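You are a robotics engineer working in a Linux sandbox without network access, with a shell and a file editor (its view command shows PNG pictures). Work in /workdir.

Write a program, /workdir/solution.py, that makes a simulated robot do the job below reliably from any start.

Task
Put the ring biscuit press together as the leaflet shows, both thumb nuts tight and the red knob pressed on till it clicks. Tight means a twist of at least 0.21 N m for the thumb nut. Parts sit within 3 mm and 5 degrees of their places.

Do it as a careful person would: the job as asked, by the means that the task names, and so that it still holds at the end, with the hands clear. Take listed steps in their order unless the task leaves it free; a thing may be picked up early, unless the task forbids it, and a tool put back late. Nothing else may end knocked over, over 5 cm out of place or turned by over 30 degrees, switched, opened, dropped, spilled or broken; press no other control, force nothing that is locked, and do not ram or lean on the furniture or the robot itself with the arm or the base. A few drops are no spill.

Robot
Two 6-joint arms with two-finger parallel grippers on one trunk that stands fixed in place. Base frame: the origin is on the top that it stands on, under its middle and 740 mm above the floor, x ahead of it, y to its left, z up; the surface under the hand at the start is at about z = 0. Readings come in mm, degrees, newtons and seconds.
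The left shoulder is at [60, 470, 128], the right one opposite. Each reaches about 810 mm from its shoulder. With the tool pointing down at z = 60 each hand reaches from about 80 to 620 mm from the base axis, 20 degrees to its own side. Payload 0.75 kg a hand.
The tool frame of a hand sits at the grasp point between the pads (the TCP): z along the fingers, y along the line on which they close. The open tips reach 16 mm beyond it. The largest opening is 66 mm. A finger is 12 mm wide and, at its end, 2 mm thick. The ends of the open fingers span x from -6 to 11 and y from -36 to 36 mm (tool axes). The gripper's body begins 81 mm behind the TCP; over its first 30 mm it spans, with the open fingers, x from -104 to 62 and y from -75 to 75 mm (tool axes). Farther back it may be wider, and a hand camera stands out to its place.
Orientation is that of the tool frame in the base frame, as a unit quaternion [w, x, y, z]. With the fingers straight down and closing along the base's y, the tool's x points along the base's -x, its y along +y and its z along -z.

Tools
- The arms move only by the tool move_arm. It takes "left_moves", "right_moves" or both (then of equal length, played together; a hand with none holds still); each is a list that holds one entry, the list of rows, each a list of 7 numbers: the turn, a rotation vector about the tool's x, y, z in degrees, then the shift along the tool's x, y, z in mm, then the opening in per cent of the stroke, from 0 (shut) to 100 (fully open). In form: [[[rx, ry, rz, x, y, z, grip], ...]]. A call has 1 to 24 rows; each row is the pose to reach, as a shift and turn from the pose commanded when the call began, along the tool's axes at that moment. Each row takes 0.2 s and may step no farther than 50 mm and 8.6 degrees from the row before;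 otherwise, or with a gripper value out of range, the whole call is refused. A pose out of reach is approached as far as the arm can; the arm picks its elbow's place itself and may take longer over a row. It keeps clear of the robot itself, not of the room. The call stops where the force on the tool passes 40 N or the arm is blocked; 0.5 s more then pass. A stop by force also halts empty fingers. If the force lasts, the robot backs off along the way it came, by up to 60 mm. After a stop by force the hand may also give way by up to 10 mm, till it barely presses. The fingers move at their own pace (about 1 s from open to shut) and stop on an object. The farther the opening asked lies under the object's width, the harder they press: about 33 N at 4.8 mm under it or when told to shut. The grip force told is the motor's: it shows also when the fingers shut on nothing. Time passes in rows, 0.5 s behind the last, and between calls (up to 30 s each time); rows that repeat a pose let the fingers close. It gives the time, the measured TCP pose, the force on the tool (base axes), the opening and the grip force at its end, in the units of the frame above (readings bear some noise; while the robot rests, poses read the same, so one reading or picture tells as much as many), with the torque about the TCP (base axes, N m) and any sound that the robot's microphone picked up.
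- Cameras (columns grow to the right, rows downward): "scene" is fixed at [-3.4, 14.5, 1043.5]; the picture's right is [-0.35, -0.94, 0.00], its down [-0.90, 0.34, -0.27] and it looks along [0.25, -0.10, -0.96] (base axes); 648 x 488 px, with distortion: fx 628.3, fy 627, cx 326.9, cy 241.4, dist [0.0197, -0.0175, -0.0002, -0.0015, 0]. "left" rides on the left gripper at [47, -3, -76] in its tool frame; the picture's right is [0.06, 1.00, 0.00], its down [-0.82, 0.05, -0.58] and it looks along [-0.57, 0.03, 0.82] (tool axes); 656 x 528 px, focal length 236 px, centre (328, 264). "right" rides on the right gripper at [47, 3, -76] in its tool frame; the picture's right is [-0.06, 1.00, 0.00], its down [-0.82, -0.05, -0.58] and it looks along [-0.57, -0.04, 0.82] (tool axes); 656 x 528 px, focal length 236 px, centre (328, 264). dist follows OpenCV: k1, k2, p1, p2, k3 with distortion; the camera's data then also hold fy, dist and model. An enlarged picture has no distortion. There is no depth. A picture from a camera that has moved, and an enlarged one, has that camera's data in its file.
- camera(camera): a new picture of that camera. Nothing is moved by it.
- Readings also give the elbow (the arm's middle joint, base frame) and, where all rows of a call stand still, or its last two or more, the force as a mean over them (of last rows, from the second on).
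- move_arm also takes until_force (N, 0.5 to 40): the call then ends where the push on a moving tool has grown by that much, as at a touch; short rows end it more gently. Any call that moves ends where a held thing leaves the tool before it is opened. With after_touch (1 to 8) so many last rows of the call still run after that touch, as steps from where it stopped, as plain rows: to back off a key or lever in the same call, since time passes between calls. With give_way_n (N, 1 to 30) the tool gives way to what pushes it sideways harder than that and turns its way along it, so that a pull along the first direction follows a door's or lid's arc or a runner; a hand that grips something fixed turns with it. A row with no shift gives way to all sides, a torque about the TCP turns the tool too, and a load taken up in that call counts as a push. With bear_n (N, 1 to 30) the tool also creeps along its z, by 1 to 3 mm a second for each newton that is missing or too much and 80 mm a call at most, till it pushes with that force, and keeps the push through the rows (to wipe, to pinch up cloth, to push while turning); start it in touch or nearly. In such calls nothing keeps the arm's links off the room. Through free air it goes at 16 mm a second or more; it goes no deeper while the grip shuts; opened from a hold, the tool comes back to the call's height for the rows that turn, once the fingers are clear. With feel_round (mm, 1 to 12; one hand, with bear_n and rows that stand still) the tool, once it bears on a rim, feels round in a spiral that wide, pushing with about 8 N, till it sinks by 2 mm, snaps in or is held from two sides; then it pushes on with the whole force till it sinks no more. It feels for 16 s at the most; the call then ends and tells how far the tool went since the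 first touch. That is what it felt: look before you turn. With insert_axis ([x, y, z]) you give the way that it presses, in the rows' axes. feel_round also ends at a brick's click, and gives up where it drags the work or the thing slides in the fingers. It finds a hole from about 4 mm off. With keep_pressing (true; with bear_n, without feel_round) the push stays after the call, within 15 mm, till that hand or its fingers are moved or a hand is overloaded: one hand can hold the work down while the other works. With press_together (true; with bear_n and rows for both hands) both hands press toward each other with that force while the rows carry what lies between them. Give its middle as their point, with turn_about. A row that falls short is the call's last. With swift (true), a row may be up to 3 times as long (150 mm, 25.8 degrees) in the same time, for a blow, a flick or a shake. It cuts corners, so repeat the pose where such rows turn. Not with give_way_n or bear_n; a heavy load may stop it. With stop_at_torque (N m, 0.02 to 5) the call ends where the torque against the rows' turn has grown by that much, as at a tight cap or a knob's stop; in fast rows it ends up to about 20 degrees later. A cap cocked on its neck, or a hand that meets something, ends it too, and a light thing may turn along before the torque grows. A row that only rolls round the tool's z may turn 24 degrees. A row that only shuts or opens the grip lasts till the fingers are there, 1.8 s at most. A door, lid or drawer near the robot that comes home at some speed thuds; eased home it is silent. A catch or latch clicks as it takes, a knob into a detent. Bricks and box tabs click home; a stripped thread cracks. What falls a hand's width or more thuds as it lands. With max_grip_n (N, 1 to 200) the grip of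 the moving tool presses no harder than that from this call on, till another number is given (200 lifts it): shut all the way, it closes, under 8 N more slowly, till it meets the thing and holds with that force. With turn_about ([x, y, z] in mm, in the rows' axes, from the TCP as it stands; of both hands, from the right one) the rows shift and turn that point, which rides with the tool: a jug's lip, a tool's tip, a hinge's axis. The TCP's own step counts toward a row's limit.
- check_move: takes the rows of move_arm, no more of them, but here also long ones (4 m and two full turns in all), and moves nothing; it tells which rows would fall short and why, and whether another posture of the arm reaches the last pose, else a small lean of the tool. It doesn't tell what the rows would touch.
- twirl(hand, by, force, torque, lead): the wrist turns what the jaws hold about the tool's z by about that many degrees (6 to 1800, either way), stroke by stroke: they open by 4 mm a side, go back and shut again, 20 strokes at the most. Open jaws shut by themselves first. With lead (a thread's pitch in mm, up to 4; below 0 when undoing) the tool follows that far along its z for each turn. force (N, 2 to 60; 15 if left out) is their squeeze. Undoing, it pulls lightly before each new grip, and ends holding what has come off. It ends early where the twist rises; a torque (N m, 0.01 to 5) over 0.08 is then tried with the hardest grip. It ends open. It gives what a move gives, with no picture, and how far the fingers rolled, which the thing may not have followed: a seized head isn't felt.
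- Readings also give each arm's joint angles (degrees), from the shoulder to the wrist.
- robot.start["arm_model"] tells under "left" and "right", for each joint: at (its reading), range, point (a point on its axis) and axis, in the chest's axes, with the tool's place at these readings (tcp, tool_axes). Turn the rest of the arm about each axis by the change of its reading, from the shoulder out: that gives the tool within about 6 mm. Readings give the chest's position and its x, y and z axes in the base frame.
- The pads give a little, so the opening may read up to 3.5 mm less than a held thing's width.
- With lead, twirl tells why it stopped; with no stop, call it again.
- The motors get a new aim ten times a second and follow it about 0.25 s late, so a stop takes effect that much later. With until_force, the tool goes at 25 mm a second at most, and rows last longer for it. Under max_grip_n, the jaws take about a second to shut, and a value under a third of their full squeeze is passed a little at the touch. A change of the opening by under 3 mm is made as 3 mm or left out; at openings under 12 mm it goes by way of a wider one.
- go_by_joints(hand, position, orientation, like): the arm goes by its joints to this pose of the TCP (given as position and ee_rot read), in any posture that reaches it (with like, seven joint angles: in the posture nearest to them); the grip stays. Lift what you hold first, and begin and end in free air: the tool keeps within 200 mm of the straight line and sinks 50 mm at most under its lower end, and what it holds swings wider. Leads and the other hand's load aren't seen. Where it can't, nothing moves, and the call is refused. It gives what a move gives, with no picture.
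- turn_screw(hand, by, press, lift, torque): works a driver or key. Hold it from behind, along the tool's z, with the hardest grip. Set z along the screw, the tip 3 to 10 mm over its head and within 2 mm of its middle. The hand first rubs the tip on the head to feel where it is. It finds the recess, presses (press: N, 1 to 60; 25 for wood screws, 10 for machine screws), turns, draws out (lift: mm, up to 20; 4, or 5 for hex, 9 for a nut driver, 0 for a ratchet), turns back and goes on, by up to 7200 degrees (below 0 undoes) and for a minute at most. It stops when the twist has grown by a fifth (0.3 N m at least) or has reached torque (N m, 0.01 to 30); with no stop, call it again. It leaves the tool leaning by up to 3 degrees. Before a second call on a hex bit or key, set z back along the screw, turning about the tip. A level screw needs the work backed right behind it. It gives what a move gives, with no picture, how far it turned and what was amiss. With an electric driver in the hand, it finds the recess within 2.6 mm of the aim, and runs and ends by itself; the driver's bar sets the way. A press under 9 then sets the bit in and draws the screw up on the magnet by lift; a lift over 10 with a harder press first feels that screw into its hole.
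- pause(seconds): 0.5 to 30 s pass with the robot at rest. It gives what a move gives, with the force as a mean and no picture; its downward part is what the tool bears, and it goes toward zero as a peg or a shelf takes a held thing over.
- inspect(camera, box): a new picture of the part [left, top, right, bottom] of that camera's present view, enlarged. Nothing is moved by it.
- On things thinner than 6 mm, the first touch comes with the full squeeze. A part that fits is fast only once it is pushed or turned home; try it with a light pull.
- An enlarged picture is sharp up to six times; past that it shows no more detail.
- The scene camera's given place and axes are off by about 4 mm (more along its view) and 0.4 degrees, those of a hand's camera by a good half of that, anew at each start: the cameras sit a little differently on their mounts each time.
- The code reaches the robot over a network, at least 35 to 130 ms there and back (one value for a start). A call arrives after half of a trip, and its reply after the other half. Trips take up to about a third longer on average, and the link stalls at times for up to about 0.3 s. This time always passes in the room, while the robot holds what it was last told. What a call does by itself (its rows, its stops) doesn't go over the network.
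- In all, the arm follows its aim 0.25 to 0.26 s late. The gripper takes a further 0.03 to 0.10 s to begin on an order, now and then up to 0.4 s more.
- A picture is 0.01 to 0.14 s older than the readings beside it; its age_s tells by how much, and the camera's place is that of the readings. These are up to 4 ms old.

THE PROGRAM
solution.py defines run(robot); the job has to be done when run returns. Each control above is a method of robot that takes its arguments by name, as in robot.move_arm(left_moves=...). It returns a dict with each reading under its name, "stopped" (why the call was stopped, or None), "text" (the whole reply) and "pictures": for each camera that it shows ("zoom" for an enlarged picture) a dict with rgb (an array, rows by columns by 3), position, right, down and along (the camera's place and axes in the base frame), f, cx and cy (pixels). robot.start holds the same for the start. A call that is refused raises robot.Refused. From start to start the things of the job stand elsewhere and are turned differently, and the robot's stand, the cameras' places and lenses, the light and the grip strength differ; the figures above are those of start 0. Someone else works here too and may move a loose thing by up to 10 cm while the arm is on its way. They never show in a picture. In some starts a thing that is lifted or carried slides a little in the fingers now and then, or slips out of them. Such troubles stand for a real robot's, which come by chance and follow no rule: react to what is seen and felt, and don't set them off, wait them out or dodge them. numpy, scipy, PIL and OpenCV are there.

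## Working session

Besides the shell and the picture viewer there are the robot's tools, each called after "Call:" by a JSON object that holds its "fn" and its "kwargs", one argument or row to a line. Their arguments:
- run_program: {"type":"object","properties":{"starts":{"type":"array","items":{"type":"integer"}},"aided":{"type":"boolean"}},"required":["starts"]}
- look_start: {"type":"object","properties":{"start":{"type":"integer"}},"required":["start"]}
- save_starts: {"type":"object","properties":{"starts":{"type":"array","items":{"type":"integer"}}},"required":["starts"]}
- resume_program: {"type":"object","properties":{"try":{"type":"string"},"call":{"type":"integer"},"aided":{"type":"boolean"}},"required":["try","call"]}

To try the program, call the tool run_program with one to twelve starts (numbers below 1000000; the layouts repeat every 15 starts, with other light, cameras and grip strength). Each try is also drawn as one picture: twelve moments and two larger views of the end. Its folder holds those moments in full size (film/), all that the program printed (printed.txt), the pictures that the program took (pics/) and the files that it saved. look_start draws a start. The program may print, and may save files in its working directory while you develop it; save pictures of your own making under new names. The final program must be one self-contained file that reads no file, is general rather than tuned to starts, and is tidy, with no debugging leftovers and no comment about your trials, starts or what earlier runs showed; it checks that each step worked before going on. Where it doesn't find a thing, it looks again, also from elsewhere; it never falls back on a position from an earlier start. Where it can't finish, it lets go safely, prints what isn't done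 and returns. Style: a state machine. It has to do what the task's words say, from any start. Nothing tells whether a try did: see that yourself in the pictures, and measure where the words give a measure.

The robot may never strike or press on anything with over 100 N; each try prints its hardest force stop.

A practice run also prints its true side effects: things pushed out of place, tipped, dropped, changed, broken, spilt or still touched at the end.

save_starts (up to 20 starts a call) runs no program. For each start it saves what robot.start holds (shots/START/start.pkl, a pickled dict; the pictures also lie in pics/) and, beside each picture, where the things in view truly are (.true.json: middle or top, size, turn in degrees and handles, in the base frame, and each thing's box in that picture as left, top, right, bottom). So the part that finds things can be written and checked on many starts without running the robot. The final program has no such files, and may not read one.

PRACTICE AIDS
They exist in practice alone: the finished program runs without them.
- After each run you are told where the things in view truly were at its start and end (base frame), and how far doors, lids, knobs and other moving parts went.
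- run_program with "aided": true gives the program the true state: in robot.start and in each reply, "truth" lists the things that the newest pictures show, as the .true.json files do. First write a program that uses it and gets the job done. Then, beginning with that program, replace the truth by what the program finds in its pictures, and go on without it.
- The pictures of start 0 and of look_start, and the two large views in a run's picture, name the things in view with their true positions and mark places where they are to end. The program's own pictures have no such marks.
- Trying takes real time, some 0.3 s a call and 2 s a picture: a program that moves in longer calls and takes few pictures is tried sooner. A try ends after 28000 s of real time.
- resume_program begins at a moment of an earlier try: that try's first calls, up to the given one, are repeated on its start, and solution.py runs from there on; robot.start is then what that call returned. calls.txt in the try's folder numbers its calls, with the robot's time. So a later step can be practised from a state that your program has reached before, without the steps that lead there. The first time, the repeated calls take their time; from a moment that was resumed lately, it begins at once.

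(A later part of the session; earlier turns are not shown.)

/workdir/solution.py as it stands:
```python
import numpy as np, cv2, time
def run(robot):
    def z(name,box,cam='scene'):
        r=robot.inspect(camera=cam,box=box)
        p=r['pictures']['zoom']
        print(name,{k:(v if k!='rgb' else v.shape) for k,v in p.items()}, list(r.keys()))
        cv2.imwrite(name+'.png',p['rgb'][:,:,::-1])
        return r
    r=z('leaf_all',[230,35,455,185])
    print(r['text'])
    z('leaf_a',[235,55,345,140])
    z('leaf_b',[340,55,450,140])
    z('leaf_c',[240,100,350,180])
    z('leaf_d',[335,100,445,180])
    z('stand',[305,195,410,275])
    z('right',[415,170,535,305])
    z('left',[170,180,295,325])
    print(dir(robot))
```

View /workdir/view/a.png

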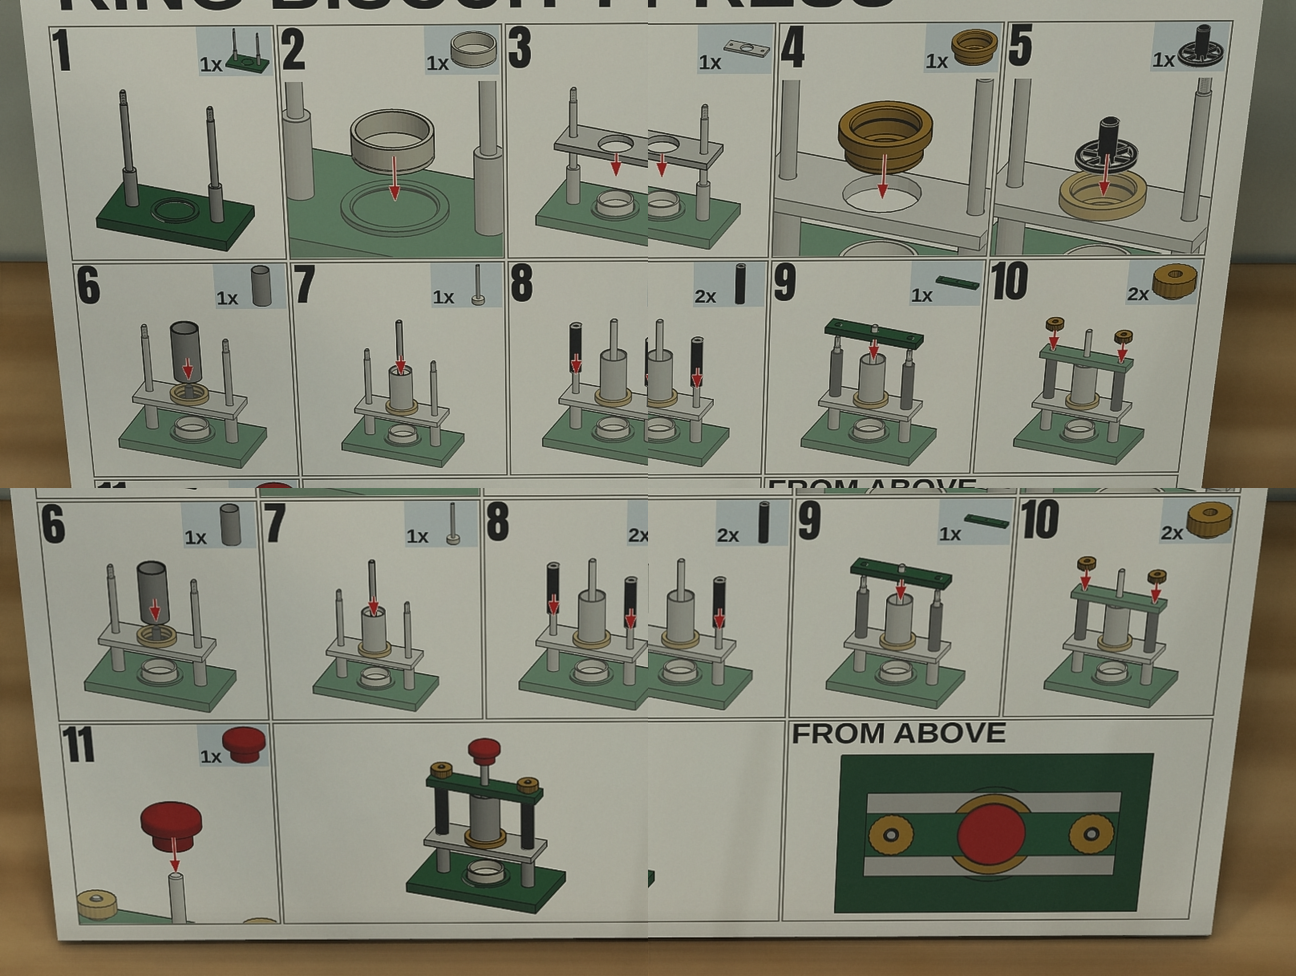

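View /workdir/view/b.png

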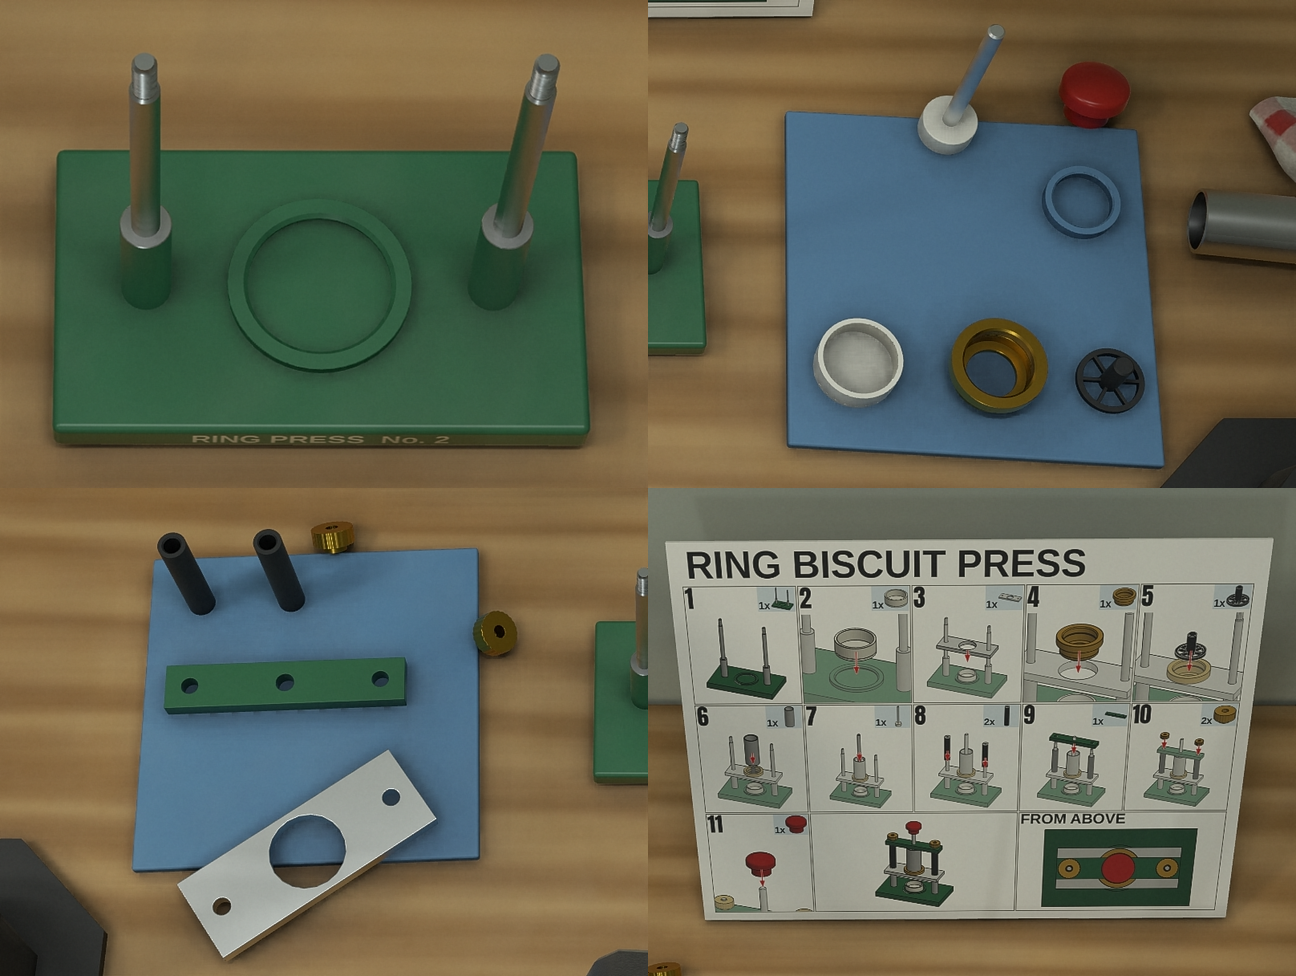

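```bash
cd /workdir; mkdir -p exp; cat > exp/base.py <<'E'
import numpy as np, cv2, time, pickle
from scipy.spatial.transform import Rotation as Rot
np.set_printoptions(precision=2,suppress=True,linewidth=170)
def quat(q): return Rot.from_quat([q[1],q[2],q[3],q[0]]).as_matrix()
def rv(v): return Rot.from_rotvec(np.radians(v)).as_matrix()
def lg(R): return np.degrees(Rot.from_matrix(R).as_rotvec())
DOWN=np.diag([-1.,1,-1])
class A:
    def __init__(s,robot):
        s.r=robot; s.last=dict(robot.start); s.cmd={}; s.grip={'left':100,'right':100}; s.log=[]
        for h in s.grip: s.cmd[h]=s.pose(h)
    def pose(s,h): return np.array(s.last[h+'_position'],float),quat(s.last[h+'_ee_rot'])
    def upd(s,r): s.last.update({k:v for k,v in r.items() if k!='pictures'}); return r
    def go(s,h,p,R,g=None,step=40,rstep=8,hold=0,**kw):
        if g is not None: s.grip[h]=g
        p=np.array(p,float)
        while True:
            p0,R0=s.cmd[h]
            d=R0.T@(p-p0); w=lg(R0.T@R)
            n=max(1,int(np.ceil(max(np.linalg.norm(d)/step,np.linalg.norm(w)/rstep))))
            m=min(n,24-hold)
            rows=[[*map(float,w*i/n),*map(float,d*i/n),s.grip[h]] for i in range(1,m+1)]
            rows+=[rows[-1]]*hold
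            r=s.upd(s.r.move_arm(**{h+'_moves':[rows]},**kw))
            s.cmd[h]=(p0+R0@d*m/n,R0@rv(w*m/n))
            if r['stopped']: print('STOPPED',r['stopped']); return r
            if m==n: return r
    def show(s,h,tag=''):
        p,R=s.pose(h); pc,Rc=s.cmd[h]
        print(tag,h,'t',s.last['clock'],'p',p,'dp',p-pc,'dR',lg(R@Rc.T),'F',s.last[h+'_force'],'T',s.last[h+'_ft_torque'],'w',s.last[h+'_grip_width'],s.last[h+'_grasp_force'])
    def pic(s,name,cam,box=None):
        r=s.r.camera(camera=cam) if box is None else s.r.inspect(camera=cam,box=[float(b) for b in box])
        p=dict(list(r['pictures'].values())[0]); p['name']=name; p['cam']=cam; p['read']={k:v for k,v in s.last.items() if k not in('pictures','text','arm_model','truth')}
        p['truth']=r.get('truth')
        cv2.imwrite(name+'.png',p['rgb'][:,:,::-1]); s.log.append(p); return p
    def save(s): pickle.dump(s.log,open('log.pkl','wb'))
def proj(p,X):
    d=np.array(X,float)-p['position']; z=d@p['along']
    return np.stack([p['cx']+p['f']*(d@p['right'])/z,p['cy']+p['f']*(d@p['down'])/z],-1)
E
cat > exp/e1.py <<'E'
def run(robot):
    a=A(robot); t0=time.time()
    r=a.go('right',[300,-250,260],DOWN)
    print(r['text']); print(r.keys(), type(r['pictures']), list(r['pictures'].keys()), time.time()-t0)
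    a.show('right')
    for i in range(3):
        a.upd(robot.pause(seconds=1)); a.show('right','pause')
    for ax in range(3):
        for sgn in (1,-1):
            for i in range(5):
                p=a.cmd['right'][0].copy(); p[ax]+=sgn*1.0
                a.go('right',p,DOWN); a.show('right',f'ax{ax} {sgn}')
    print(time.time()-t0)
    r=robot.check_move(right_moves=[[[0,0,0,0,0,-300,100],[0,0,0,-500,0,-300,100]]]); print(r)
    # left camera looks at the right gripper
    a.go('right',[300,-60,330],DOWN); a.show('right')
    RL=rv([-55,0,0])@rv([0,0,-90])@DOWN
    a.go('left',[300,260,400],RL); a.show('left')
    print(a.last['left_joint angles'])
    for k in range(4):
        a.go('right',[300,-60,330],rv([0,0,[0,90,45,-45][k]])@DOWN); a.show('right')
        p=a.pic(f'g{k}','left')
        c=proj(p,[300,-60,420])
        a.pic(f'gz{k}','left',[c[0]-120,c[1]-97,c[0]+120,c[1]+97])
    print(time.time()-t0)
    a.save()
E
cat exp/base.py exp/e1.py > solution.py
```

```text
(no output)
```

Call:
{"fn": "run_program", "kwargs": {
  "starts": [4]
}}

```text
start 4: the program ran to its end; ended at 46 s after 49 calls; force stops 0; side effects: none; picture: runs/004_start4/film.png
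truly, at the start (base frame, mm): press stand middle [257.0, -30.0, 100.0], turned -90.0 degrees; catch dish middle [193.0, -214.0, 17.0], turned -93.0 degrees; wide yoke middle [152.0, 244.0, 13.0], turned -55.0 degrees; die cup middle [188.0, -293.0, 20.0], turned -93.0 degrees; ring die middle [184.0, -363.0, 23.0], turned -93.0 degrees; dough barrel middle [279.0, -469.0, 21.0], turned 174.0 degrees; plunger middle [350.0, -282.0, 72.0], turned 137.0 degrees; spacer sleeve middle [328.0, 329.0, 51.0], turned -88.0 degrees; spacer sleeve middle [331.0, 269.0, 51.0], turned -88.0 degrees; narrow bridge middle [266.0, 266.0, 14.0], turned -88.0 degrees; thumb nut middle [375.0, 244.0, 12.0], turned 168.0 degrees; thumb nut middle [305.0, 133.0, 11.0], turned 147.0 degrees; palm knob middle [370.0, -373.0, 19.0], turned 39.0 degrees; draining board middle [249.0, -287.0, 8.0], turned -93.0 degrees; tea towel middle [271.0, -578.0, 20.0], its own corners [[292.0, -493.0, 1.0], [215.0, -600.0, 1.0], [223.0, -662.0, 15.0], [361.0, -521.0, 1.0]], 23% lying open; peg board middle [257.0, 251.0, 14.0], turned -88.0 degrees
truly, at the end (base frame, mm): press stand middle [257.0, -30.0, 100.0], turned -90.0 degrees; catch dish middle [193.0, -214.0, 17.0], turned -93.0 degrees; wide yoke middle [152.0, 244.0, 13.0], turned -55.0 degrees; die cup middle [188.0, -293.0, 20.0], turned -93.0 degrees; ring die middle [184.0, -363.0, 23.0], turned -93.0 degrees; dough barrel middle [279.0, -469.0, 21.0], turned 174.0 degrees; plunger middle [350.0, -282.0, 72.0], turned 137.0 degrees; spacer sleeve middle [328.0, 329.0, 51.0], turned -88.0 degrees; spacer sleeve middle [331.0, 269.0, 51.0], turned -88.0 degrees; narrow bridge middle [266.0, 266.0, 14.0], turned -88.0 degrees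; thumb nut middle [375.0, 244.0, 12.0], turned 168.0 degrees; thumb nut middle [305.0, 133.0, 11.0], turned 147.0 degrees; palm knob middle [370.0, -373.0, 19.0], turned 39.0 degrees; press leaflet middle [528.0, 6.0, 133.0], turned -90.0 degrees; draining board middle [249.0, -287.0, 8.0], turned -93.0 degrees; peg board middle [257.0, 251.0, 14.0], turned -88.0 degrees
1.4 -2. ] dR [-0.46  0.11 -0.  ] F [0.4, 0.2, -0.6] T [0.11, -0.11, 0.0] w 65.9 0.1
ax2 1 right t 25.1 p [ 299.6 -249.5  260. ] dp [-0.4  0.5 -3. ] dR [-0.57  0.34 -0.  ] F [-1.5, -1.5, -4.1] T [0.11, -0.08, -0.02] w 65.9 0.0
ax2 1 right t 25.9 p [ 299.8 -249.6  260.1] dp [-0.2  0.4 -3.9] dR [-0.57  0.34 -0.11] F [0.4, 0.4, -1.2] T [-0.08, 0.03, -0.01] w 65.9 0.0
ax2 1 right t 26.7 p [ 299.9 -249.6  260.3] dp [-0.1  0.4 -4.7] dR [-0.46  0.34 -0.11] F [-1.7, -1.5, -3.5] T [0.09, -0.12, -0.03] w 65.9 0.0
ax2 -1 right t 27.5 p [ 300.1 -249.7  260.5] dp [ 0.1  0.3 -3.5] dR [-0.46  0.34 -0.11] F [-0.5, -0.2, -1.1] T [-0.03, -0.03, -0.02] w 65.9 0.0
ax2 -1 right t 28.3 p [ 300.1 -249.8  260.7] dp [ 0.1  0.2 -2.3] dR [-0.46  0.34 -0.11] F [1.2, 1.6, 0.4] T [-0.06, 0.05, -0.04] w 65.9 0.0
ax2 -1 right t 29.1 p [ 300.4 -249.6  260.7] dp [ 0.4  0.4 -1.3] dR [-0.34  0.23 -0.11] F [0.8, 0.8, 1.6] T [-0.08, 0.11, -0.02] w 65.9 0.1
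ax2 -1 right t 29.9 p [ 300.9 -249.   260.4] dp [ 0.9  1.  -0.6] dR [-0.34  0.11 -0.11] F [3.2, 2.7, 3.2] T [-0.07, 0.12, -0.04] w 65.9 0.0
ax2 -1 right t 30.7 p [ 300.9 -248.8  259.6] dp [ 0.9  1.2 -0.4] dR [-0.34  0.   -0.11] F [2.2, 3.4, 1.8] T [-0.12, 0.08, 0.04] w 65.9 0.1
29.346028089523315
{'stopped': None, 'text': 'right hand would fall short: row 1, 2 (row 1: joint 5 at its end (1 is at the shoulder); short by 161.0 mm and 0.0 degrees; no clear posture reaches the last pose from here)', 'right hand would fall short': 'row 1, 2 (row 1: joint 5 at its end (1 is at the shoulder); short by 161.0 mm and 0.0 degrees; no clear posture reaches the last pose from here)', 'pictures': {}}
 right t 32.7 p [300.2 -81.4 321.4] dp [  0.2 -21.4  -8.6] dR [-0.34 -0.23  0.11] F [-4.8, -7.4, -6.4] T [0.04, -0.06, 0.03] w 65.9 0.1
 left t 35.9 p [298.1 262.2 401.4] dp [-1.9  2.2  1.4] dR [ 0.64 -0.28  0.51] F [-1.4, 0.5, 0.7] T [0.06, 0.06, -0.04] w 65.9 0.0
[10.9, -20.0, 0.0, 93.0, 52.7, 90.7, -69.9]
 right t 36.7 p [300.  -81.1 321.9] dp [  0.  -21.1  -8.1] dR [-0.34 -0.34  0.11] F [-3.3, -4.9, -4.0] T [0.07, -0.05, 0.04] w 65.9 0.0
 right t 40.0 p [300.  -80.4 320.7] dp [  0.  -20.4  -9.3] dR [-0.32 -0.   -0.65] F [-3.5, -5.2, -4.0] T [0.0, -0.07, -0.04] w 65.9 0.1
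 right t 42.2 p [299.9 -80.7 321.5] dp [ -0.1 -20.7  -8.5] dR [-0.32 -0.13  0.28] F [-4.2, -6.3, -4.6] T [0.09, -0.09, -0.03] w 65.9 0.0
 right t 45.7 p [301.4 -78.4 315.1] dp [  1.4 -18.4 -14.9] dR [-1.    0.29  0.44] F [-0.1, -2.7, -3.1] T [0.06, -0.01, 0.0] w 65.9 0.1
51.35172724723816
```

```bash
cd /workdir; d=$(ls -d runs/* | tail -1); cat $d/printed.txt; ls $d $d/pics
```

```text
clock: 1.3
left_position: [396.9, 469.8, 298.6]
left_ee_rot: [-0.005, -0.001, 1.0, 0.001]
left_force: [1.2, -0.5, 1.0]
left_ft_torque: [0.0, 0.08, 0.02]
left_grip_width: 65.9
left_grasp_force: 0.1
left_joint angles: [0.1, -2.4, 0.0, 79.3, -0.1, 103.8, 0.2]
left_elbow: [107.2, 469.9, 430.1]
right_position: [299.4, -251.3, 264.5]
right_ee_rot: [0.004, -0.001, 1.0, 0.002]
right_force: [0.9, 0.7, 2.7]
right_ft_torque: [-0.07, 0.06, 0.04]
right_grip_width: 65.9
right_grasp_force: 0.0
right_joint angles: [42.5, -6.7, 0.0, 90.7, -0.1, 95.6, 42.3]
right_elbow: [78.0, -454.1, 432.9]
right joints allow a turn about the tool's z of: [130.0, -210.0]
chest position: [0.0, 0.1, 128.0]
chest axes: [[1.0, 0.0, 0.0], [0.0, 1.0, 0.0], [0.0, 0.0, 1.0]]
dict_keys(['stopped', 'text', 'clock', 'left_position', 'left_ee_rot', 'left_force', 'left_ft_torque', 'left_grip_width', 'left_grasp_force', 'left_joint angles', 'left_elbow', 'right_position', 'right_ee_rot', 'right_force', 'right_ft_torque', 'right_grip_width', 'right_grasp_force', 'right_joint angles', 'right_elbow', "right joints allow a turn about the tool's z of", 'chest position', 'chest axes', 'pictures']) <class 'dict'> [] 1.3587791919708252
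 right t 1.3 p [ 299.4 -251.3  264.5] dp [-0.6 -1.3  4.5] dR [ 0.23 -0.46  0.11] F [0.9, 0.7, 2.7] T [-0.07, 0.06, 0.04] w 65.9 0.0
pause right t 2.9 p [ 298.9 -250.6  263.5] dp [-1.1 -0.6  3.5] dR [ 0.11 -0.46  0.11] F [0.2, -0.1, 2.1] T [-0.08, 0.04, 0.01] w 65.9 0.0
pause right t 4.5 p [ 298.9 -250.6  263.1] dp [-1.1 -0.6  3.1] dR [ 0.11 -0.23  0.23] F [-0.2, -0.5, 1.3] T [0.0, 0.05, 0.04] w 65.9 0.0
pause right t 6.1 p [ 299.  -250.7  262.8] dp [-1.  -0.7  2.8] dR [-0.   -0.23  0.23] F [0.4, -1.0, 1.0] T [-0.06, 0.05, 0.03] w 65.9 0.0
ax0 1 right t 6.9 p [ 298.8 -250.4  262.3] dp [-2.2 -0.4  2.3] dR [ 0.   -0.23  0.23] F [-1.4, -0.6, 0.5] T [-0.05, 0.07, 0.01] w 65.9 0.1
ax0 1 right t 7.7 p [ 299.2 -250.6  262. ] dp [-2.8 -0.6  2. ] dR [-0.11 -0.23  0.11] F [-1.5, -1.5, -0.4] T [0.02, 0.04, 0.01] w 65.9 0.1
ax0 1 right t 8.7 p [ 300.3 -250.2  260.2] dp [-2.7 -0.2  0.2] dR [-0.23  0.   -0.  ] F [-4.9, -2.4, -3.8] T [0.08, -0.03, -0.03] w 65.9 0.0
ax0 1 right t 9.5 p [ 301.1 -250.9  259.9] dp [-2.9 -0.9 -0.1] dR [-0.23  0.   -0.  ] F [-3.6, -2.4, -2.8] T [0.01, 0.02, 0.0] w 65.9 0.1
ax0 1 right t 10.3 p [ 301.8 -250.7  259.6] dp [-3.2 -0.7 -0.4] dR [-0.23  0.11 -0.  ] F [-4.5, -2.8, -3.7] T [0.02, -0.04, -0.01] w 65.9 0.1
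ax0 -1 right t 11.1 p [ 301.9 -250.7  259.8] dp [-2.1 -0.7 -0.2] dR [-0.23  0.11 -0.  ] F [-3.2, -3.0, -1.8] T [0.06, -0.04, -0.04] w 65.9 0.1
ax0 -1 right t 11.9 p [ 302.  -250.6  259.9] dp [-1.  -0.6 -0.1] dR [-0.23  0.11 -0.  ] F [-2.0, -2.9, -2.6] T [0.01, -0.04, -0.01] w 65.9 0.1
ax0 -1 right t 12.8 p [ 302.1 -250.5  260. ] dp [ 0.1 -0.5  0. ] dR [-0.23  0.11 -0.  ] F [-0.8, -2.1, -2.2] T [0.07, -0.08, 0.02] w 65.9 0.0
ax0 -1 right t 13.7 p [ 302.  -250.4  260. ] dp [ 1.  -0.4  0. ] dR [-0.23  0.11 -0.  ] F [-0.4, -1.0, -0.1] T [0.04, -0.04, -0.02] w 65.9 0.1
ax0 -1 right t 14.4 p [ 301.7 -249.9  259.8] dp [ 1.7  0.1 -0.2] dR [-0.23  0.11  0.11] F [0.8, 0.9, 0.7] T [0.02, -0.02, -0.02] w 65.9 0.1
ax1 1 right t 15.3 p [ 301.1 -249.4  259.7] dp [ 1.1 -0.4 -0.3] dR [-0.23  0.11  0.11] F [1.7, 0.1, 0.9] T [0.02, -0.02, 0.01] w 65.9 0.1
ax1 1 right t 16.1 p [ 300.3 -248.4  259.9] dp [ 0.3 -0.4 -0.1] dR [-0.23  0.11  0.11] F [1.1, 0.6, 0.1] T [0.05, -0.01, 0.0] w 65.9 0.1
ax1 1 right t 16.9 p [ 300.3 -248.4  259.9] dp [ 0.3 -1.4 -0.1] dR [-0.23  0.11  0.11] F [-1.8, -2.4, -1.5] T [0.05, -0.02, 0.01] w 65.9 0.0
ax1 1 right t 17.7 p [ 299.4 -247.4  259.7] dp [-0.6 -1.4 -0.3] dR [-0.23  0.11  0.11] F [-0.2, -2.2, -2.3] T [0.03, -0.03, 0.0] w 65.9 0.0
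ax1 1 right t 18.5 p [ 299.1 -247.   259.8] dp [-0.9 -2.  -0.2] dR [-0.23  0.11  0.11] F [-2.1, -1.3, -2.3] T [0.02, -0.04, 0.03] w 65.9 0.0
ax1 -1 right t 19.3 p [ 299.1 -246.8  259.9] dp [-0.9 -0.8 -0.1] dR [-0.23  0.    0.11] F [-2.7, -1.9, -2.0] T [0.06, -0.02, 0.03] w 65.9 0.0
ax1 -1 right t 20.1 p [ 299.1 -246.8  260. ] dp [-0.9  0.2  0. ] dR [-0.23  0.    0.11] F [-1.2, -1.5, -1.0] T [0.04, -0.06, 0.01] w 65.9 0.0
ax1 -1 right t 20.9 p [ 299.1 -246.8  260. ] dp [-0.9  1.2  0. ] dR [-0.23  0.    0.11] F [-0.4, 0.9, 0.2] T [0.05, -0.06, -0.01] w 65.9 0.0
ax1 -1 right t 21.7 p [ 300.1 -247.9  260.2] dp [0.1 1.1 0.2] dR [-0.23  0.   -0.  ] F [0.1, 0.3, -0.7] T [0.06, -0.02, -0.05] w 65.9 0.1
ax1 -1 right t 22.5 p [ 300.5 -248.4  260.2] dp [0.5 1.6 0.2] dR [-0.23  0.11 -0.  ] F [1.2, 0.7, 0.7] T [0.06, -0.06, -0.03] w 65.9 0.1
ax2 1 right t 23.4 p [ 300.6 -248.5  260. ] dp [ 0.6  1.5 -1. ] dR [-0.23  0.11 -0.  ] F [0.8, 1.6, 1.8] T [0.07, -0.03, -0.04] w 65.9 0.1
ax2 1 right t 24.2 p [ 300.5 -248.6  260. ] dp [ 0.5  1.4 -2. ] dR [-0.46  0.11 -0.  ] F [0.4, 0.2, -0.6] T [0.11, -0.11, 0.0] w 65.9 0.1
ax2 1 right t 25.1 p [ 299.6 -249.5  260. ] dp [-0.4  0.5 -3. ] dR [-0.57  0.34 -0.  ] F [-1.5, -1.5, -4.1] T [0.11, -0.08, -0.02] w 65.9 0.0
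ax2 1 right t 25.9 p [ 299.8 -249.6  260.1] dp [-0.2  0.4 -3.9] dR [-0.57  0.34 -0.11] F [0.4, 0.4, -1.2] T [-0.08, 0.03, -0.01] w 65.9 0.0
ax2 1 right t 26.7 p [ 299.9 -249.6  260.3] dp [-0.1  0.4 -4.7] dR [-0.46  0.34 -0.11] F [-1.7, -1.5, -3.5] T [0.09, -0.12, -0.03] w 65.9 0.0
ax2 -1 right t 27.5 p [ 300.1 -249.7  260.5] dp [ 0.1  0.3 -3.5] dR [-0.46  0.34 -0.11] F [-0.5, -0.2, -1.1] T [-0.03, -0.03, -0.02] w 65.9 0.0
ax2 -1 right t 28.3 p [ 300.1 -249.8  260.7] dp [ 0.1  0.2 -2.3] dR [-0.46  0.34 -0.11] F [1.2, 1.6, 0.4] T [-0.06, 0.05, -0.04] w 65.9 0.0
ax2 -1 right t 29.1 p [ 300.4 -249.6  260.7] dp [ 0.4  0.4 -1.3] dR [-0.34  0.23 -0.11] F [0.8, 0.8, 1.6] T [-0.08, 0.11, -0.02] w 65.9 0.1
ax2 -1 right t 29.9 p [ 300.9 -249.   260.4] dp [ 0.9  1.  -0.6] dR [-0.34  0.11 -0.11] F [3.2, 2.7, 3.2] T [-0.07, 0.12, -0.04] w 65.9 0.0
ax2 -1 right t 30.7 p [ 300.9 -248.8  259.6] dp [ 0.9  1.2 -0.4] dR [-0.34  0.   -0.11] F [2.2, 3.4, 1.8] T [-0.12, 0.08, 0.04] w 65.9 0.1
29.346028089523315
{'stopped': None, 'text': 'right hand would fall short: row 1, 2 (row 1: joint 5 at its end (1 is at the shoulder); short by 161.0 mm and 0.0 degrees; no clear posture reaches the last pose from here)', 'right hand would fall short': 'row 1, 2 (row 1: joint 5 at its end (1 is at the shoulder); short by 161.0 mm and 0.0 degrees; no clear posture reaches the last pose from here)', 'pictures': {}}
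 right t 32.7 p [300.2 -81.4 321.4] dp [  0.2 -21.4  -8.6] dR [-0.34 -0.23  0.11] F [-4.8, -7.4, -6.4] T [0.04, -0.06, 0.03] w 65.9 0.1
 left t 35.9 p [298.1 262.2 401.4] dp [-1.9  2.2  1.4] dR [ 0.64 -0.28  0.51] F [-1.4, 0.5, 0.7] T [0.06, 0.06, -0.04] w 65.9 0.0
[10.9, -20.0, 0.0, 93.0, 52.7, 90.7, -69.9]
 right t 36.7 p [300.  -81.1 321.9] dp [  0.  -21.1  -8.1] dR [-0.34 -0.34  0.11] F [-3.3, -4.9, -4.0] T [0.07, -0.05, 0.04] w 65.9 0.0
 right t 40.0 p [300.  -80.4 320.7] dp [  0.  -20.4  -9.3] dR [-0.32 -0.   -0.65] F [-3.5, -5.2, -4.0] T [0.0, -0.07, -0.04] w 65.9 0.1
 right t 42.2 p [299.9 -80.7 321.5] dp [ -0.1 -20.7  -8.5] dR [-0.32 -0.13  0.28] F [-4.2, -6.3, -4.6] T [0.09, -0.09, -0.03] w 65.9 0.0
 right t 45.7 p [301.4 -78.4 315.1] dp [  1.4 -18.4 -14.9] dR [-1.    0.29  0.44] F [-0.1, -2.7, -3.1] T [0.06, -0.01, 0.0] w 65.9 0.1
51.35172724723816
runs/004_start4:
calls.txt
film
film.png
g0.png
g1.png
g2.png
g3.png
gz0.png
gz1.png
gz2.png
gz3.png
log.pkl
pics
printed.txt
solution.py

runs/004_start4/pics:
000_left.json
000_left.png
000_right.json
000_right.png
000_scene.json
000_scene.png
045_left.json
045_left.png
046_zoom.json
046_zoom.png
048_left.json
048_left.png
049_zoom.json
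049_zoom.png
052_left.json
052_left.png
053_zoom.json
053_zoom.png
055_left.json
055_left.png
056_zoom.json
056_zoom.png
```

```bash
cd /workdir; cat > mont.py <<'E'
import sys,cv2,numpy as np
# mont.py out cols scale files...
out,cols,sc=sys.argv[1],int(sys.argv[2]),float(sys.argv[3]); fs=sys.argv[4:]
ims=[]
for f in fs:
    im=cv2.imread(f); im=cv2.resize(im,None,fx=sc,fy=sc,interpolation=cv2.INTER_AREA if sc<1 else cv2.INTER_CUBIC)
    cv2.putText(im,f.split('/')[-1][:-4],(4,14),0,0.45,(0,255,255),1); ims.append(im)
H=max(i.shape[0] for i in ims);W=max(i.shape[1] for i in ims)
rows=(len(ims)+cols-1)//cols
M=np.zeros((rows*H,cols*W,3),np.uint8)
for k,i in enumerate(ims): M[k//cols*H:k//cols*H+i.shape[0],k%cols*W:k%cols*W+i.shape[1]]=i
cv2.imwrite(out,M)
E
python3 mont.py view/a.png 2 1 runs/004_start4/gz?.png; python3 -c "
import cv2,numpy as np
i=cv2.imread('view/a.png'); i=(255*(i/255.)**0.6).astype(np.uint8); cv2.imwrite('view/a.png',i[::-1,::-1])"
```

```text
(no output)
```

View /workdir/view/a.png

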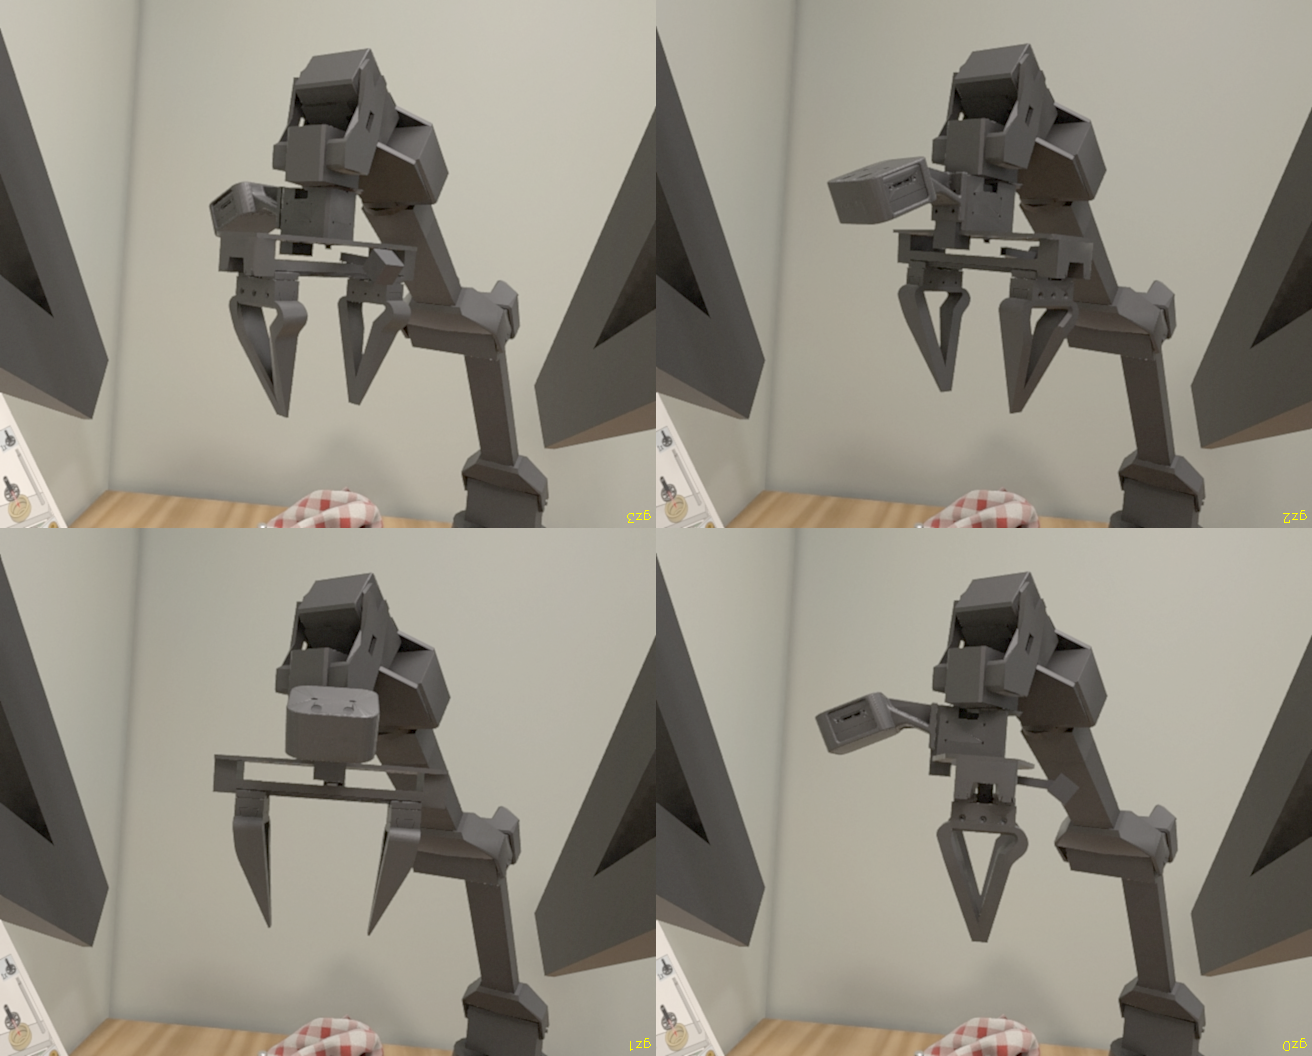

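```bash
cd /workdir
cat >> exp/base.py <<'E'
SH={'left':np.array([60,470,128.]),'right':np.array([60,-470,128.])}
def toolR(az,tilt,flip=False):
    R=rv([0,0,az])@rv([0,-tilt,0])@DOWN
    return R@rv([0,0,180]) if flip else R
def azim(h,p): return np.degrees(np.arctan2(p[1]-SH[h][1],p[0]-SH[h][0]))
def zoombox(c,z,W=656,H=528):
    w,h=W/z/2,H/z/2
    x=np.clip(c[0],w,W-w); y=np.clip(c[1],h,H-h)
    return [x-w,y-h,x+w,y+h]
CAM={'left':(np.array([47,-3,-76.]),np.array([[0.06,1,0],[-0.82,0.05,-0.58],[-0.57,0.03,0.82]])),'right':(np.array([47,3,-76.]),np.array([[-0.06,1,0],[-0.82,-0.05,-0.58],[-0.57,-0.04,0.82]]))}
def hproj(a,h,X):
    p,R=a.pose(h); c=CAM[h][1]@(R.T@(np.array(X)-p)-CAM[h][0])
    return np.array([328,264])+235.7*c[:2]/c[2]
E
cat > exp/e2.py <<'E'
def run(robot):
    a=A(robot)
    T={}
    for t in robot.start['truth']: T[(t['name'],tuple(t['centre']))]=t
    for h,s in(('left',1),('right',-1)):
        p,R=a.pose(h); a.go(h,[p[0],p[1],max(p[2],260)],toolR(0,10)); a.go(h,[280,s*480,300],DOWN)
    r=robot.camera(camera='scene')
    for t in r['truth']: T[(t['name'],tuple(t['centre']))]=t
    k=0
    for (n,c),t in T.items():
        if n in('press leaflet','tea towel','draining board','peg board','press stand'): continue
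        h='left' if c[1]>0 else 'right'
        c=np.array(c); az=azim(h,c); u=np.array([np.cos(np.radians(az)),np.sin(np.radians(az)),0])
        p=c-u*70; p[2]=185
        a.go(h,p,toolR(az,10),hold=2)
        a.pic(f'p{k}_'+n.split()[-1],h,zoombox(hproj(a,h,c),5 if max(t['size'])<60 else 2.5)); k+=1
    st=[t for (n,c),t in T.items() if n=='press stand'][0]; c=np.array(st['centre'])
    for h,s in(('left',1),('right',-1)): a.go(h,[280,s*400,300],DOWN)
    for h,s in(('left',1),('right',-1)):
        az0=azim(h,c)
        for j,(daz,tilt,d,z) in enumerate([(0,10,150,240),(0,30,150,240),(0,50,150,220),(30,30,150,220),(-30,30,150,220),(0,30,150,220),(0,60,130,220),(0,45,130,170),(0,30,150,220)]):
            az=az0+daz; u=np.array([np.cos(np.radians(az)),np.sin(np.radians(az)),0]); p=c-u*d; p[2]=z
            a.go(h,p,toolR(az,tilt),hold=2)
            a.pic(f's{h[0]}{j}',h,zoombox(hproj(a,h,c-[0,0,15]),2))
        a.go(h,[280,s*400,300],DOWN)
    p=robot.start['pictures']['scene']
    a.pic('sc_stand','scene',zoombox(proj(p,c),4,648,488))
    a.pic('fing_open','right',zoombox([328,240],2.5))
    a.go('right',[280,-400,300],DOWN,g=50,hold=5); a.pic('fing_half','right',zoombox([328,240],2.5))
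    a.go('right',[280,-400,300],DOWN,g=0,hold=5); a.pic('fing_shut','right',zoombox([328,240],2.5))
    a.save()
E
cat exp/base.py exp/e2.py > solution.py
```

```text
(no output)
```

Call:
{"fn": "run_program", "kwargs": {
  "starts": [10,2],
  "aided": true
}}

```text
start 10: the program ran to its end; ended at 81 s after 75 calls; force stops 0; side effects: none; picture: runs/005_start10/film.png
truly, at the start (base frame, mm): press stand middle [317.0, 51.0, 100.0], turned -91.0 degrees; catch dish middle [243.0, -109.0, 17.0], turned -91.0 degrees; wide yoke middle [213.0, 355.0, 13.0], turned -93.0 degrees; die cup middle [241.0, -189.0, 20.0], turned -91.0 degrees; ring die middle [238.0, -298.0, 21.0], turned 179.0 degrees; dough barrel middle [323.0, -131.0, 52.0], turned 139.0 degrees; plunger middle [507.0, -201.0, 12.0], turned 80.0 degrees; spacer sleeve middle [359.0, 406.0, 51.0], turned -93.0 degrees; spacer sleeve middle [355.0, 346.0, 51.0], turned -93.0 degrees; narrow bridge middle [290.0, 350.0, 14.0], turned -93.0 degrees; thumb nut middle [271.0, 238.0, 16.0], turned -41.0 degrees; thumb nut middle [398.0, 226.0, 14.0], turned -91.0 degrees; palm knob middle [429.0, -63.0, 16.0], turned -25.0 degrees; draining board middle [301.0, -181.0, 8.0], turned -91.0 degrees; press leaflet middle [579.0, 84.0, 133.0], turned -89.0 degrees; peg board middle [280.0, 336.0, 14.0], turned -93.0 degrees
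truly, at the end (base frame, mm): press stand middle [317.0, 51.0, 100.0], turned -91.0 degrees; catch dish middle [243.0, -109.0, 17.0], turned -91.0 degrees; wide yoke middle [213.0, 355.0, 13.0], turned -93.0 degrees; die cup middle [241.0, -189.0, 20.0], turned -91.0 degrees; ring die middle [238.0, -298.0, 21.0], turned 179.0 degrees; dough barrel middle [323.0, -131.0, 52.0], turned 139.0 degrees; plunger middle [507.0, -201.0, 12.0], turned 80.0 degrees; spacer sleeve middle [359.0, 406.0, 51.0], turned -93.0 degrees; spacer sleeve middle [355.0, 346.0, 51.0], turned -93.0 degrees; narrow bridge middle [290.0, 350.0, 14.0], turned -93.0 degrees; thumb nut middle [271.0, 238.0, 16.0], turned -41.0 degrees; thumb nut middle [398.0, 226.0, 14.0], turned -91.0 degrees; palm knob middle [429.0, -63.0, 16.0], turned -25.0 degrees; peg board middle [280.0, 336.0, 14.0], turned -93.0 degrees; tea towel middle [320.0, -477.0, 22.0], its own corners [[342.0, -392.0, 1.0], [265.0, -500.0, 1.0], [273.0, -562.0, 15.0], [410.0, -421.0, 1.0]], 23% lying open; draining board middle [301.0, -181.0, 8.0], turned -91.0 degrees
STOPPED stopped in row 7 (right hand): the arm was blocked (upper arm on something outside); the commanded pose is now the measured one
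STOPPED stopped in row 3 (right hand): the arm was blocked (upper arm on something outside); the commanded pose is now the measured one
STOPPED stopped in row 3 (right hand): the arm was blocked; the commanded pose is now the measured one

start 2: the program ran to its end; ended at 79 s after 75 calls; force stops 2, the hardest at 41 N; side effects: none; picture: runs/005_start2/film.png
truly, at the start (base frame, mm): press stand middle [310.0, -1.0, 100.0], turned -42.0 degrees; catch dish middle [64.0, -160.0, 9.0], turned 71.0 degrees; wide yoke middle [180.0, 209.0, 13.0], turned 92.0 degrees; die cup middle [197.0, -240.0, 20.0], turned -90.0 degrees; ring die middle [197.0, -310.0, 23.0], turned -90.0 degrees; dough barrel middle [353.0, -146.0, 52.0], turned 155.0 degrees; plunger middle [293.0, -246.0, 72.0], turned -61.0 degrees; spacer sleeve middle [332.0, 345.0, 51.0], turned -90.0 degrees; spacer sleeve middle [332.0, 285.0, 51.0], turned -90.0 degrees; narrow bridge middle [267.0, 285.0, 14.0], turned -90.0 degrees; thumb nut middle [275.0, 167.0, 16.0], turned 23.0 degrees; thumb nut middle [362.0, 170.0, 16.0], turned -30.0 degrees; palm knob middle [432.0, -234.0, 16.0], turned 93.0 degrees; press leaflet middle [527.0, 20.0, 133.0], turned -90.0 degrees; peg board middle [257.0, 270.0, 14.0], turned -90.0 degrees; draining board middle [257.0, -230.0, 8.0], turned -90.0 degrees
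truly, at the end (base frame, mm): press stand middle [310.0, -1.0, 100.0], turned -42.0 degrees; catch dish middle [64.0, -160.0, 9.0], turned 71.0 degrees; wide yoke middle [180.0, 209.0, 13.0], turned 92.0 degrees; die cup middle [197.0, -240.0, 20.0], turned -90.0 degrees; ring die middle [197.0, -310.0, 23.0], turned -90.0 degrees; dough barrel middle [353.0, -146.0, 52.0], turned 155.0 degrees; plunger middle [293.0, -246.0, 72.0], turned -61.0 degrees; spacer sleeve middle [332.0, 345.0, 51.0], turned -90.0 degrees; spacer sleeve middle [332.0, 285.0, 51.0], turned -90.0 degrees; narrow bridge middle [267.0, 285.0, 14.0], turned -90.0 degrees; thumb nut middle [275.0, 167.0, 16.0], turned 23.0 degrees; thumb nut middle [362.0, 170.0, 16.0], turned -30.0 degrees; palm knob middle [432.0, -234.0, 16.0], turned 93.0 degrees; tea towel middle [270.0, -527.0, 22.0], its own corners [[292.0, -442.0, 1.0], [215.0, -550.0, 1.0], [223.0, -612.0, 15.0], [360.0, -471.0, 1.0]], 23% lying open; peg board middle [257.0, 270.0, 14.0], turned -90.0 degrees; draining board middle [257.0, -230.0, 8.0], turned -90.0 degrees
STOPPED stopped in row 8 (right hand): the arm was blocked (upper arm on something outside); the commanded pose is now the measured one
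STOPPED stopped in row 6 (right hand): the force on the tool passed its limit at 41 N (the readings are from after the stop); the commanded pose is now the measured one
STOPPED stopped in row 5 (right hand): the force on the tool passed its limit at 40 N (the readings are from after the stop); the commanded pose is now the measured one
```

```bash
cd /workdir; ls runs; d=runs/005_start10; ls $d; python3 mont.py view/a.png 3 0.7 $d/p?_*.png $d/p??_*.png
```

```text
002_start1
003_start4
004_start4
005_start10
005_start2
calls.txt
film
film.png
fing_half.png
fing_open.png
fing_shut.png
log.pkl
p0_dish.png
p10_nut.png
p11_knob.png
p1_yoke.png
p2_cup.png
p3_die.png
p4_barrel.png
p5_plunger.png
p6_sleeve.png
p7_sleeve.png
p8_bridge.png
p9_nut.png
pics
printed.txt
sc_stand.png
sl0.png
sl1.png
sl2.png
sl3.png
sl4.png
sl5.png
sl6.png
sl7.png
sl8.png
solution.py
sr0.png
sr1.png
sr2.png
sr3.png
sr4.png
sr5.png
sr6.png
sr7.png
sr8.png
```

```bash
cd /workdir; cat runs/005_start2/calls.txt | cut -c1-150 | head -30; grep -n -i "stop\|block" runs/005_start10/calls.txt | cut -c1-200
```

```text
1 1.2 s move_arm
2 4.0 s move_arm
3 5.0 s move_arm
4 6.9 s move_arm
5 7.0 s camera
6 9.2 s move_arm
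7 9.3 s inspect
8 12.2 s move_arm
9 12.2 s inspect
10 14.1 s move_arm
11 14.2 s inspect
12 15.6 s move_arm
13 15.7 s inspect
14 18.0 s move_arm
15 18.1 s inspect
16 19.7 s move_arm
17 19.8 s inspect
18 22.0 s move_arm
19 22.1 s inspect
20 23.5 s move_arm
21 23.6 s inspect
22 25.1 s move_arm
23 25.1 s inspect
24 26.8 s move_arm
25 26.9 s inspect
26 28.5 s move_arm
27 28.6 s inspect
28 30.2 s move_arm
29 30.3 s inspect
30 32.2 s move_arm
```

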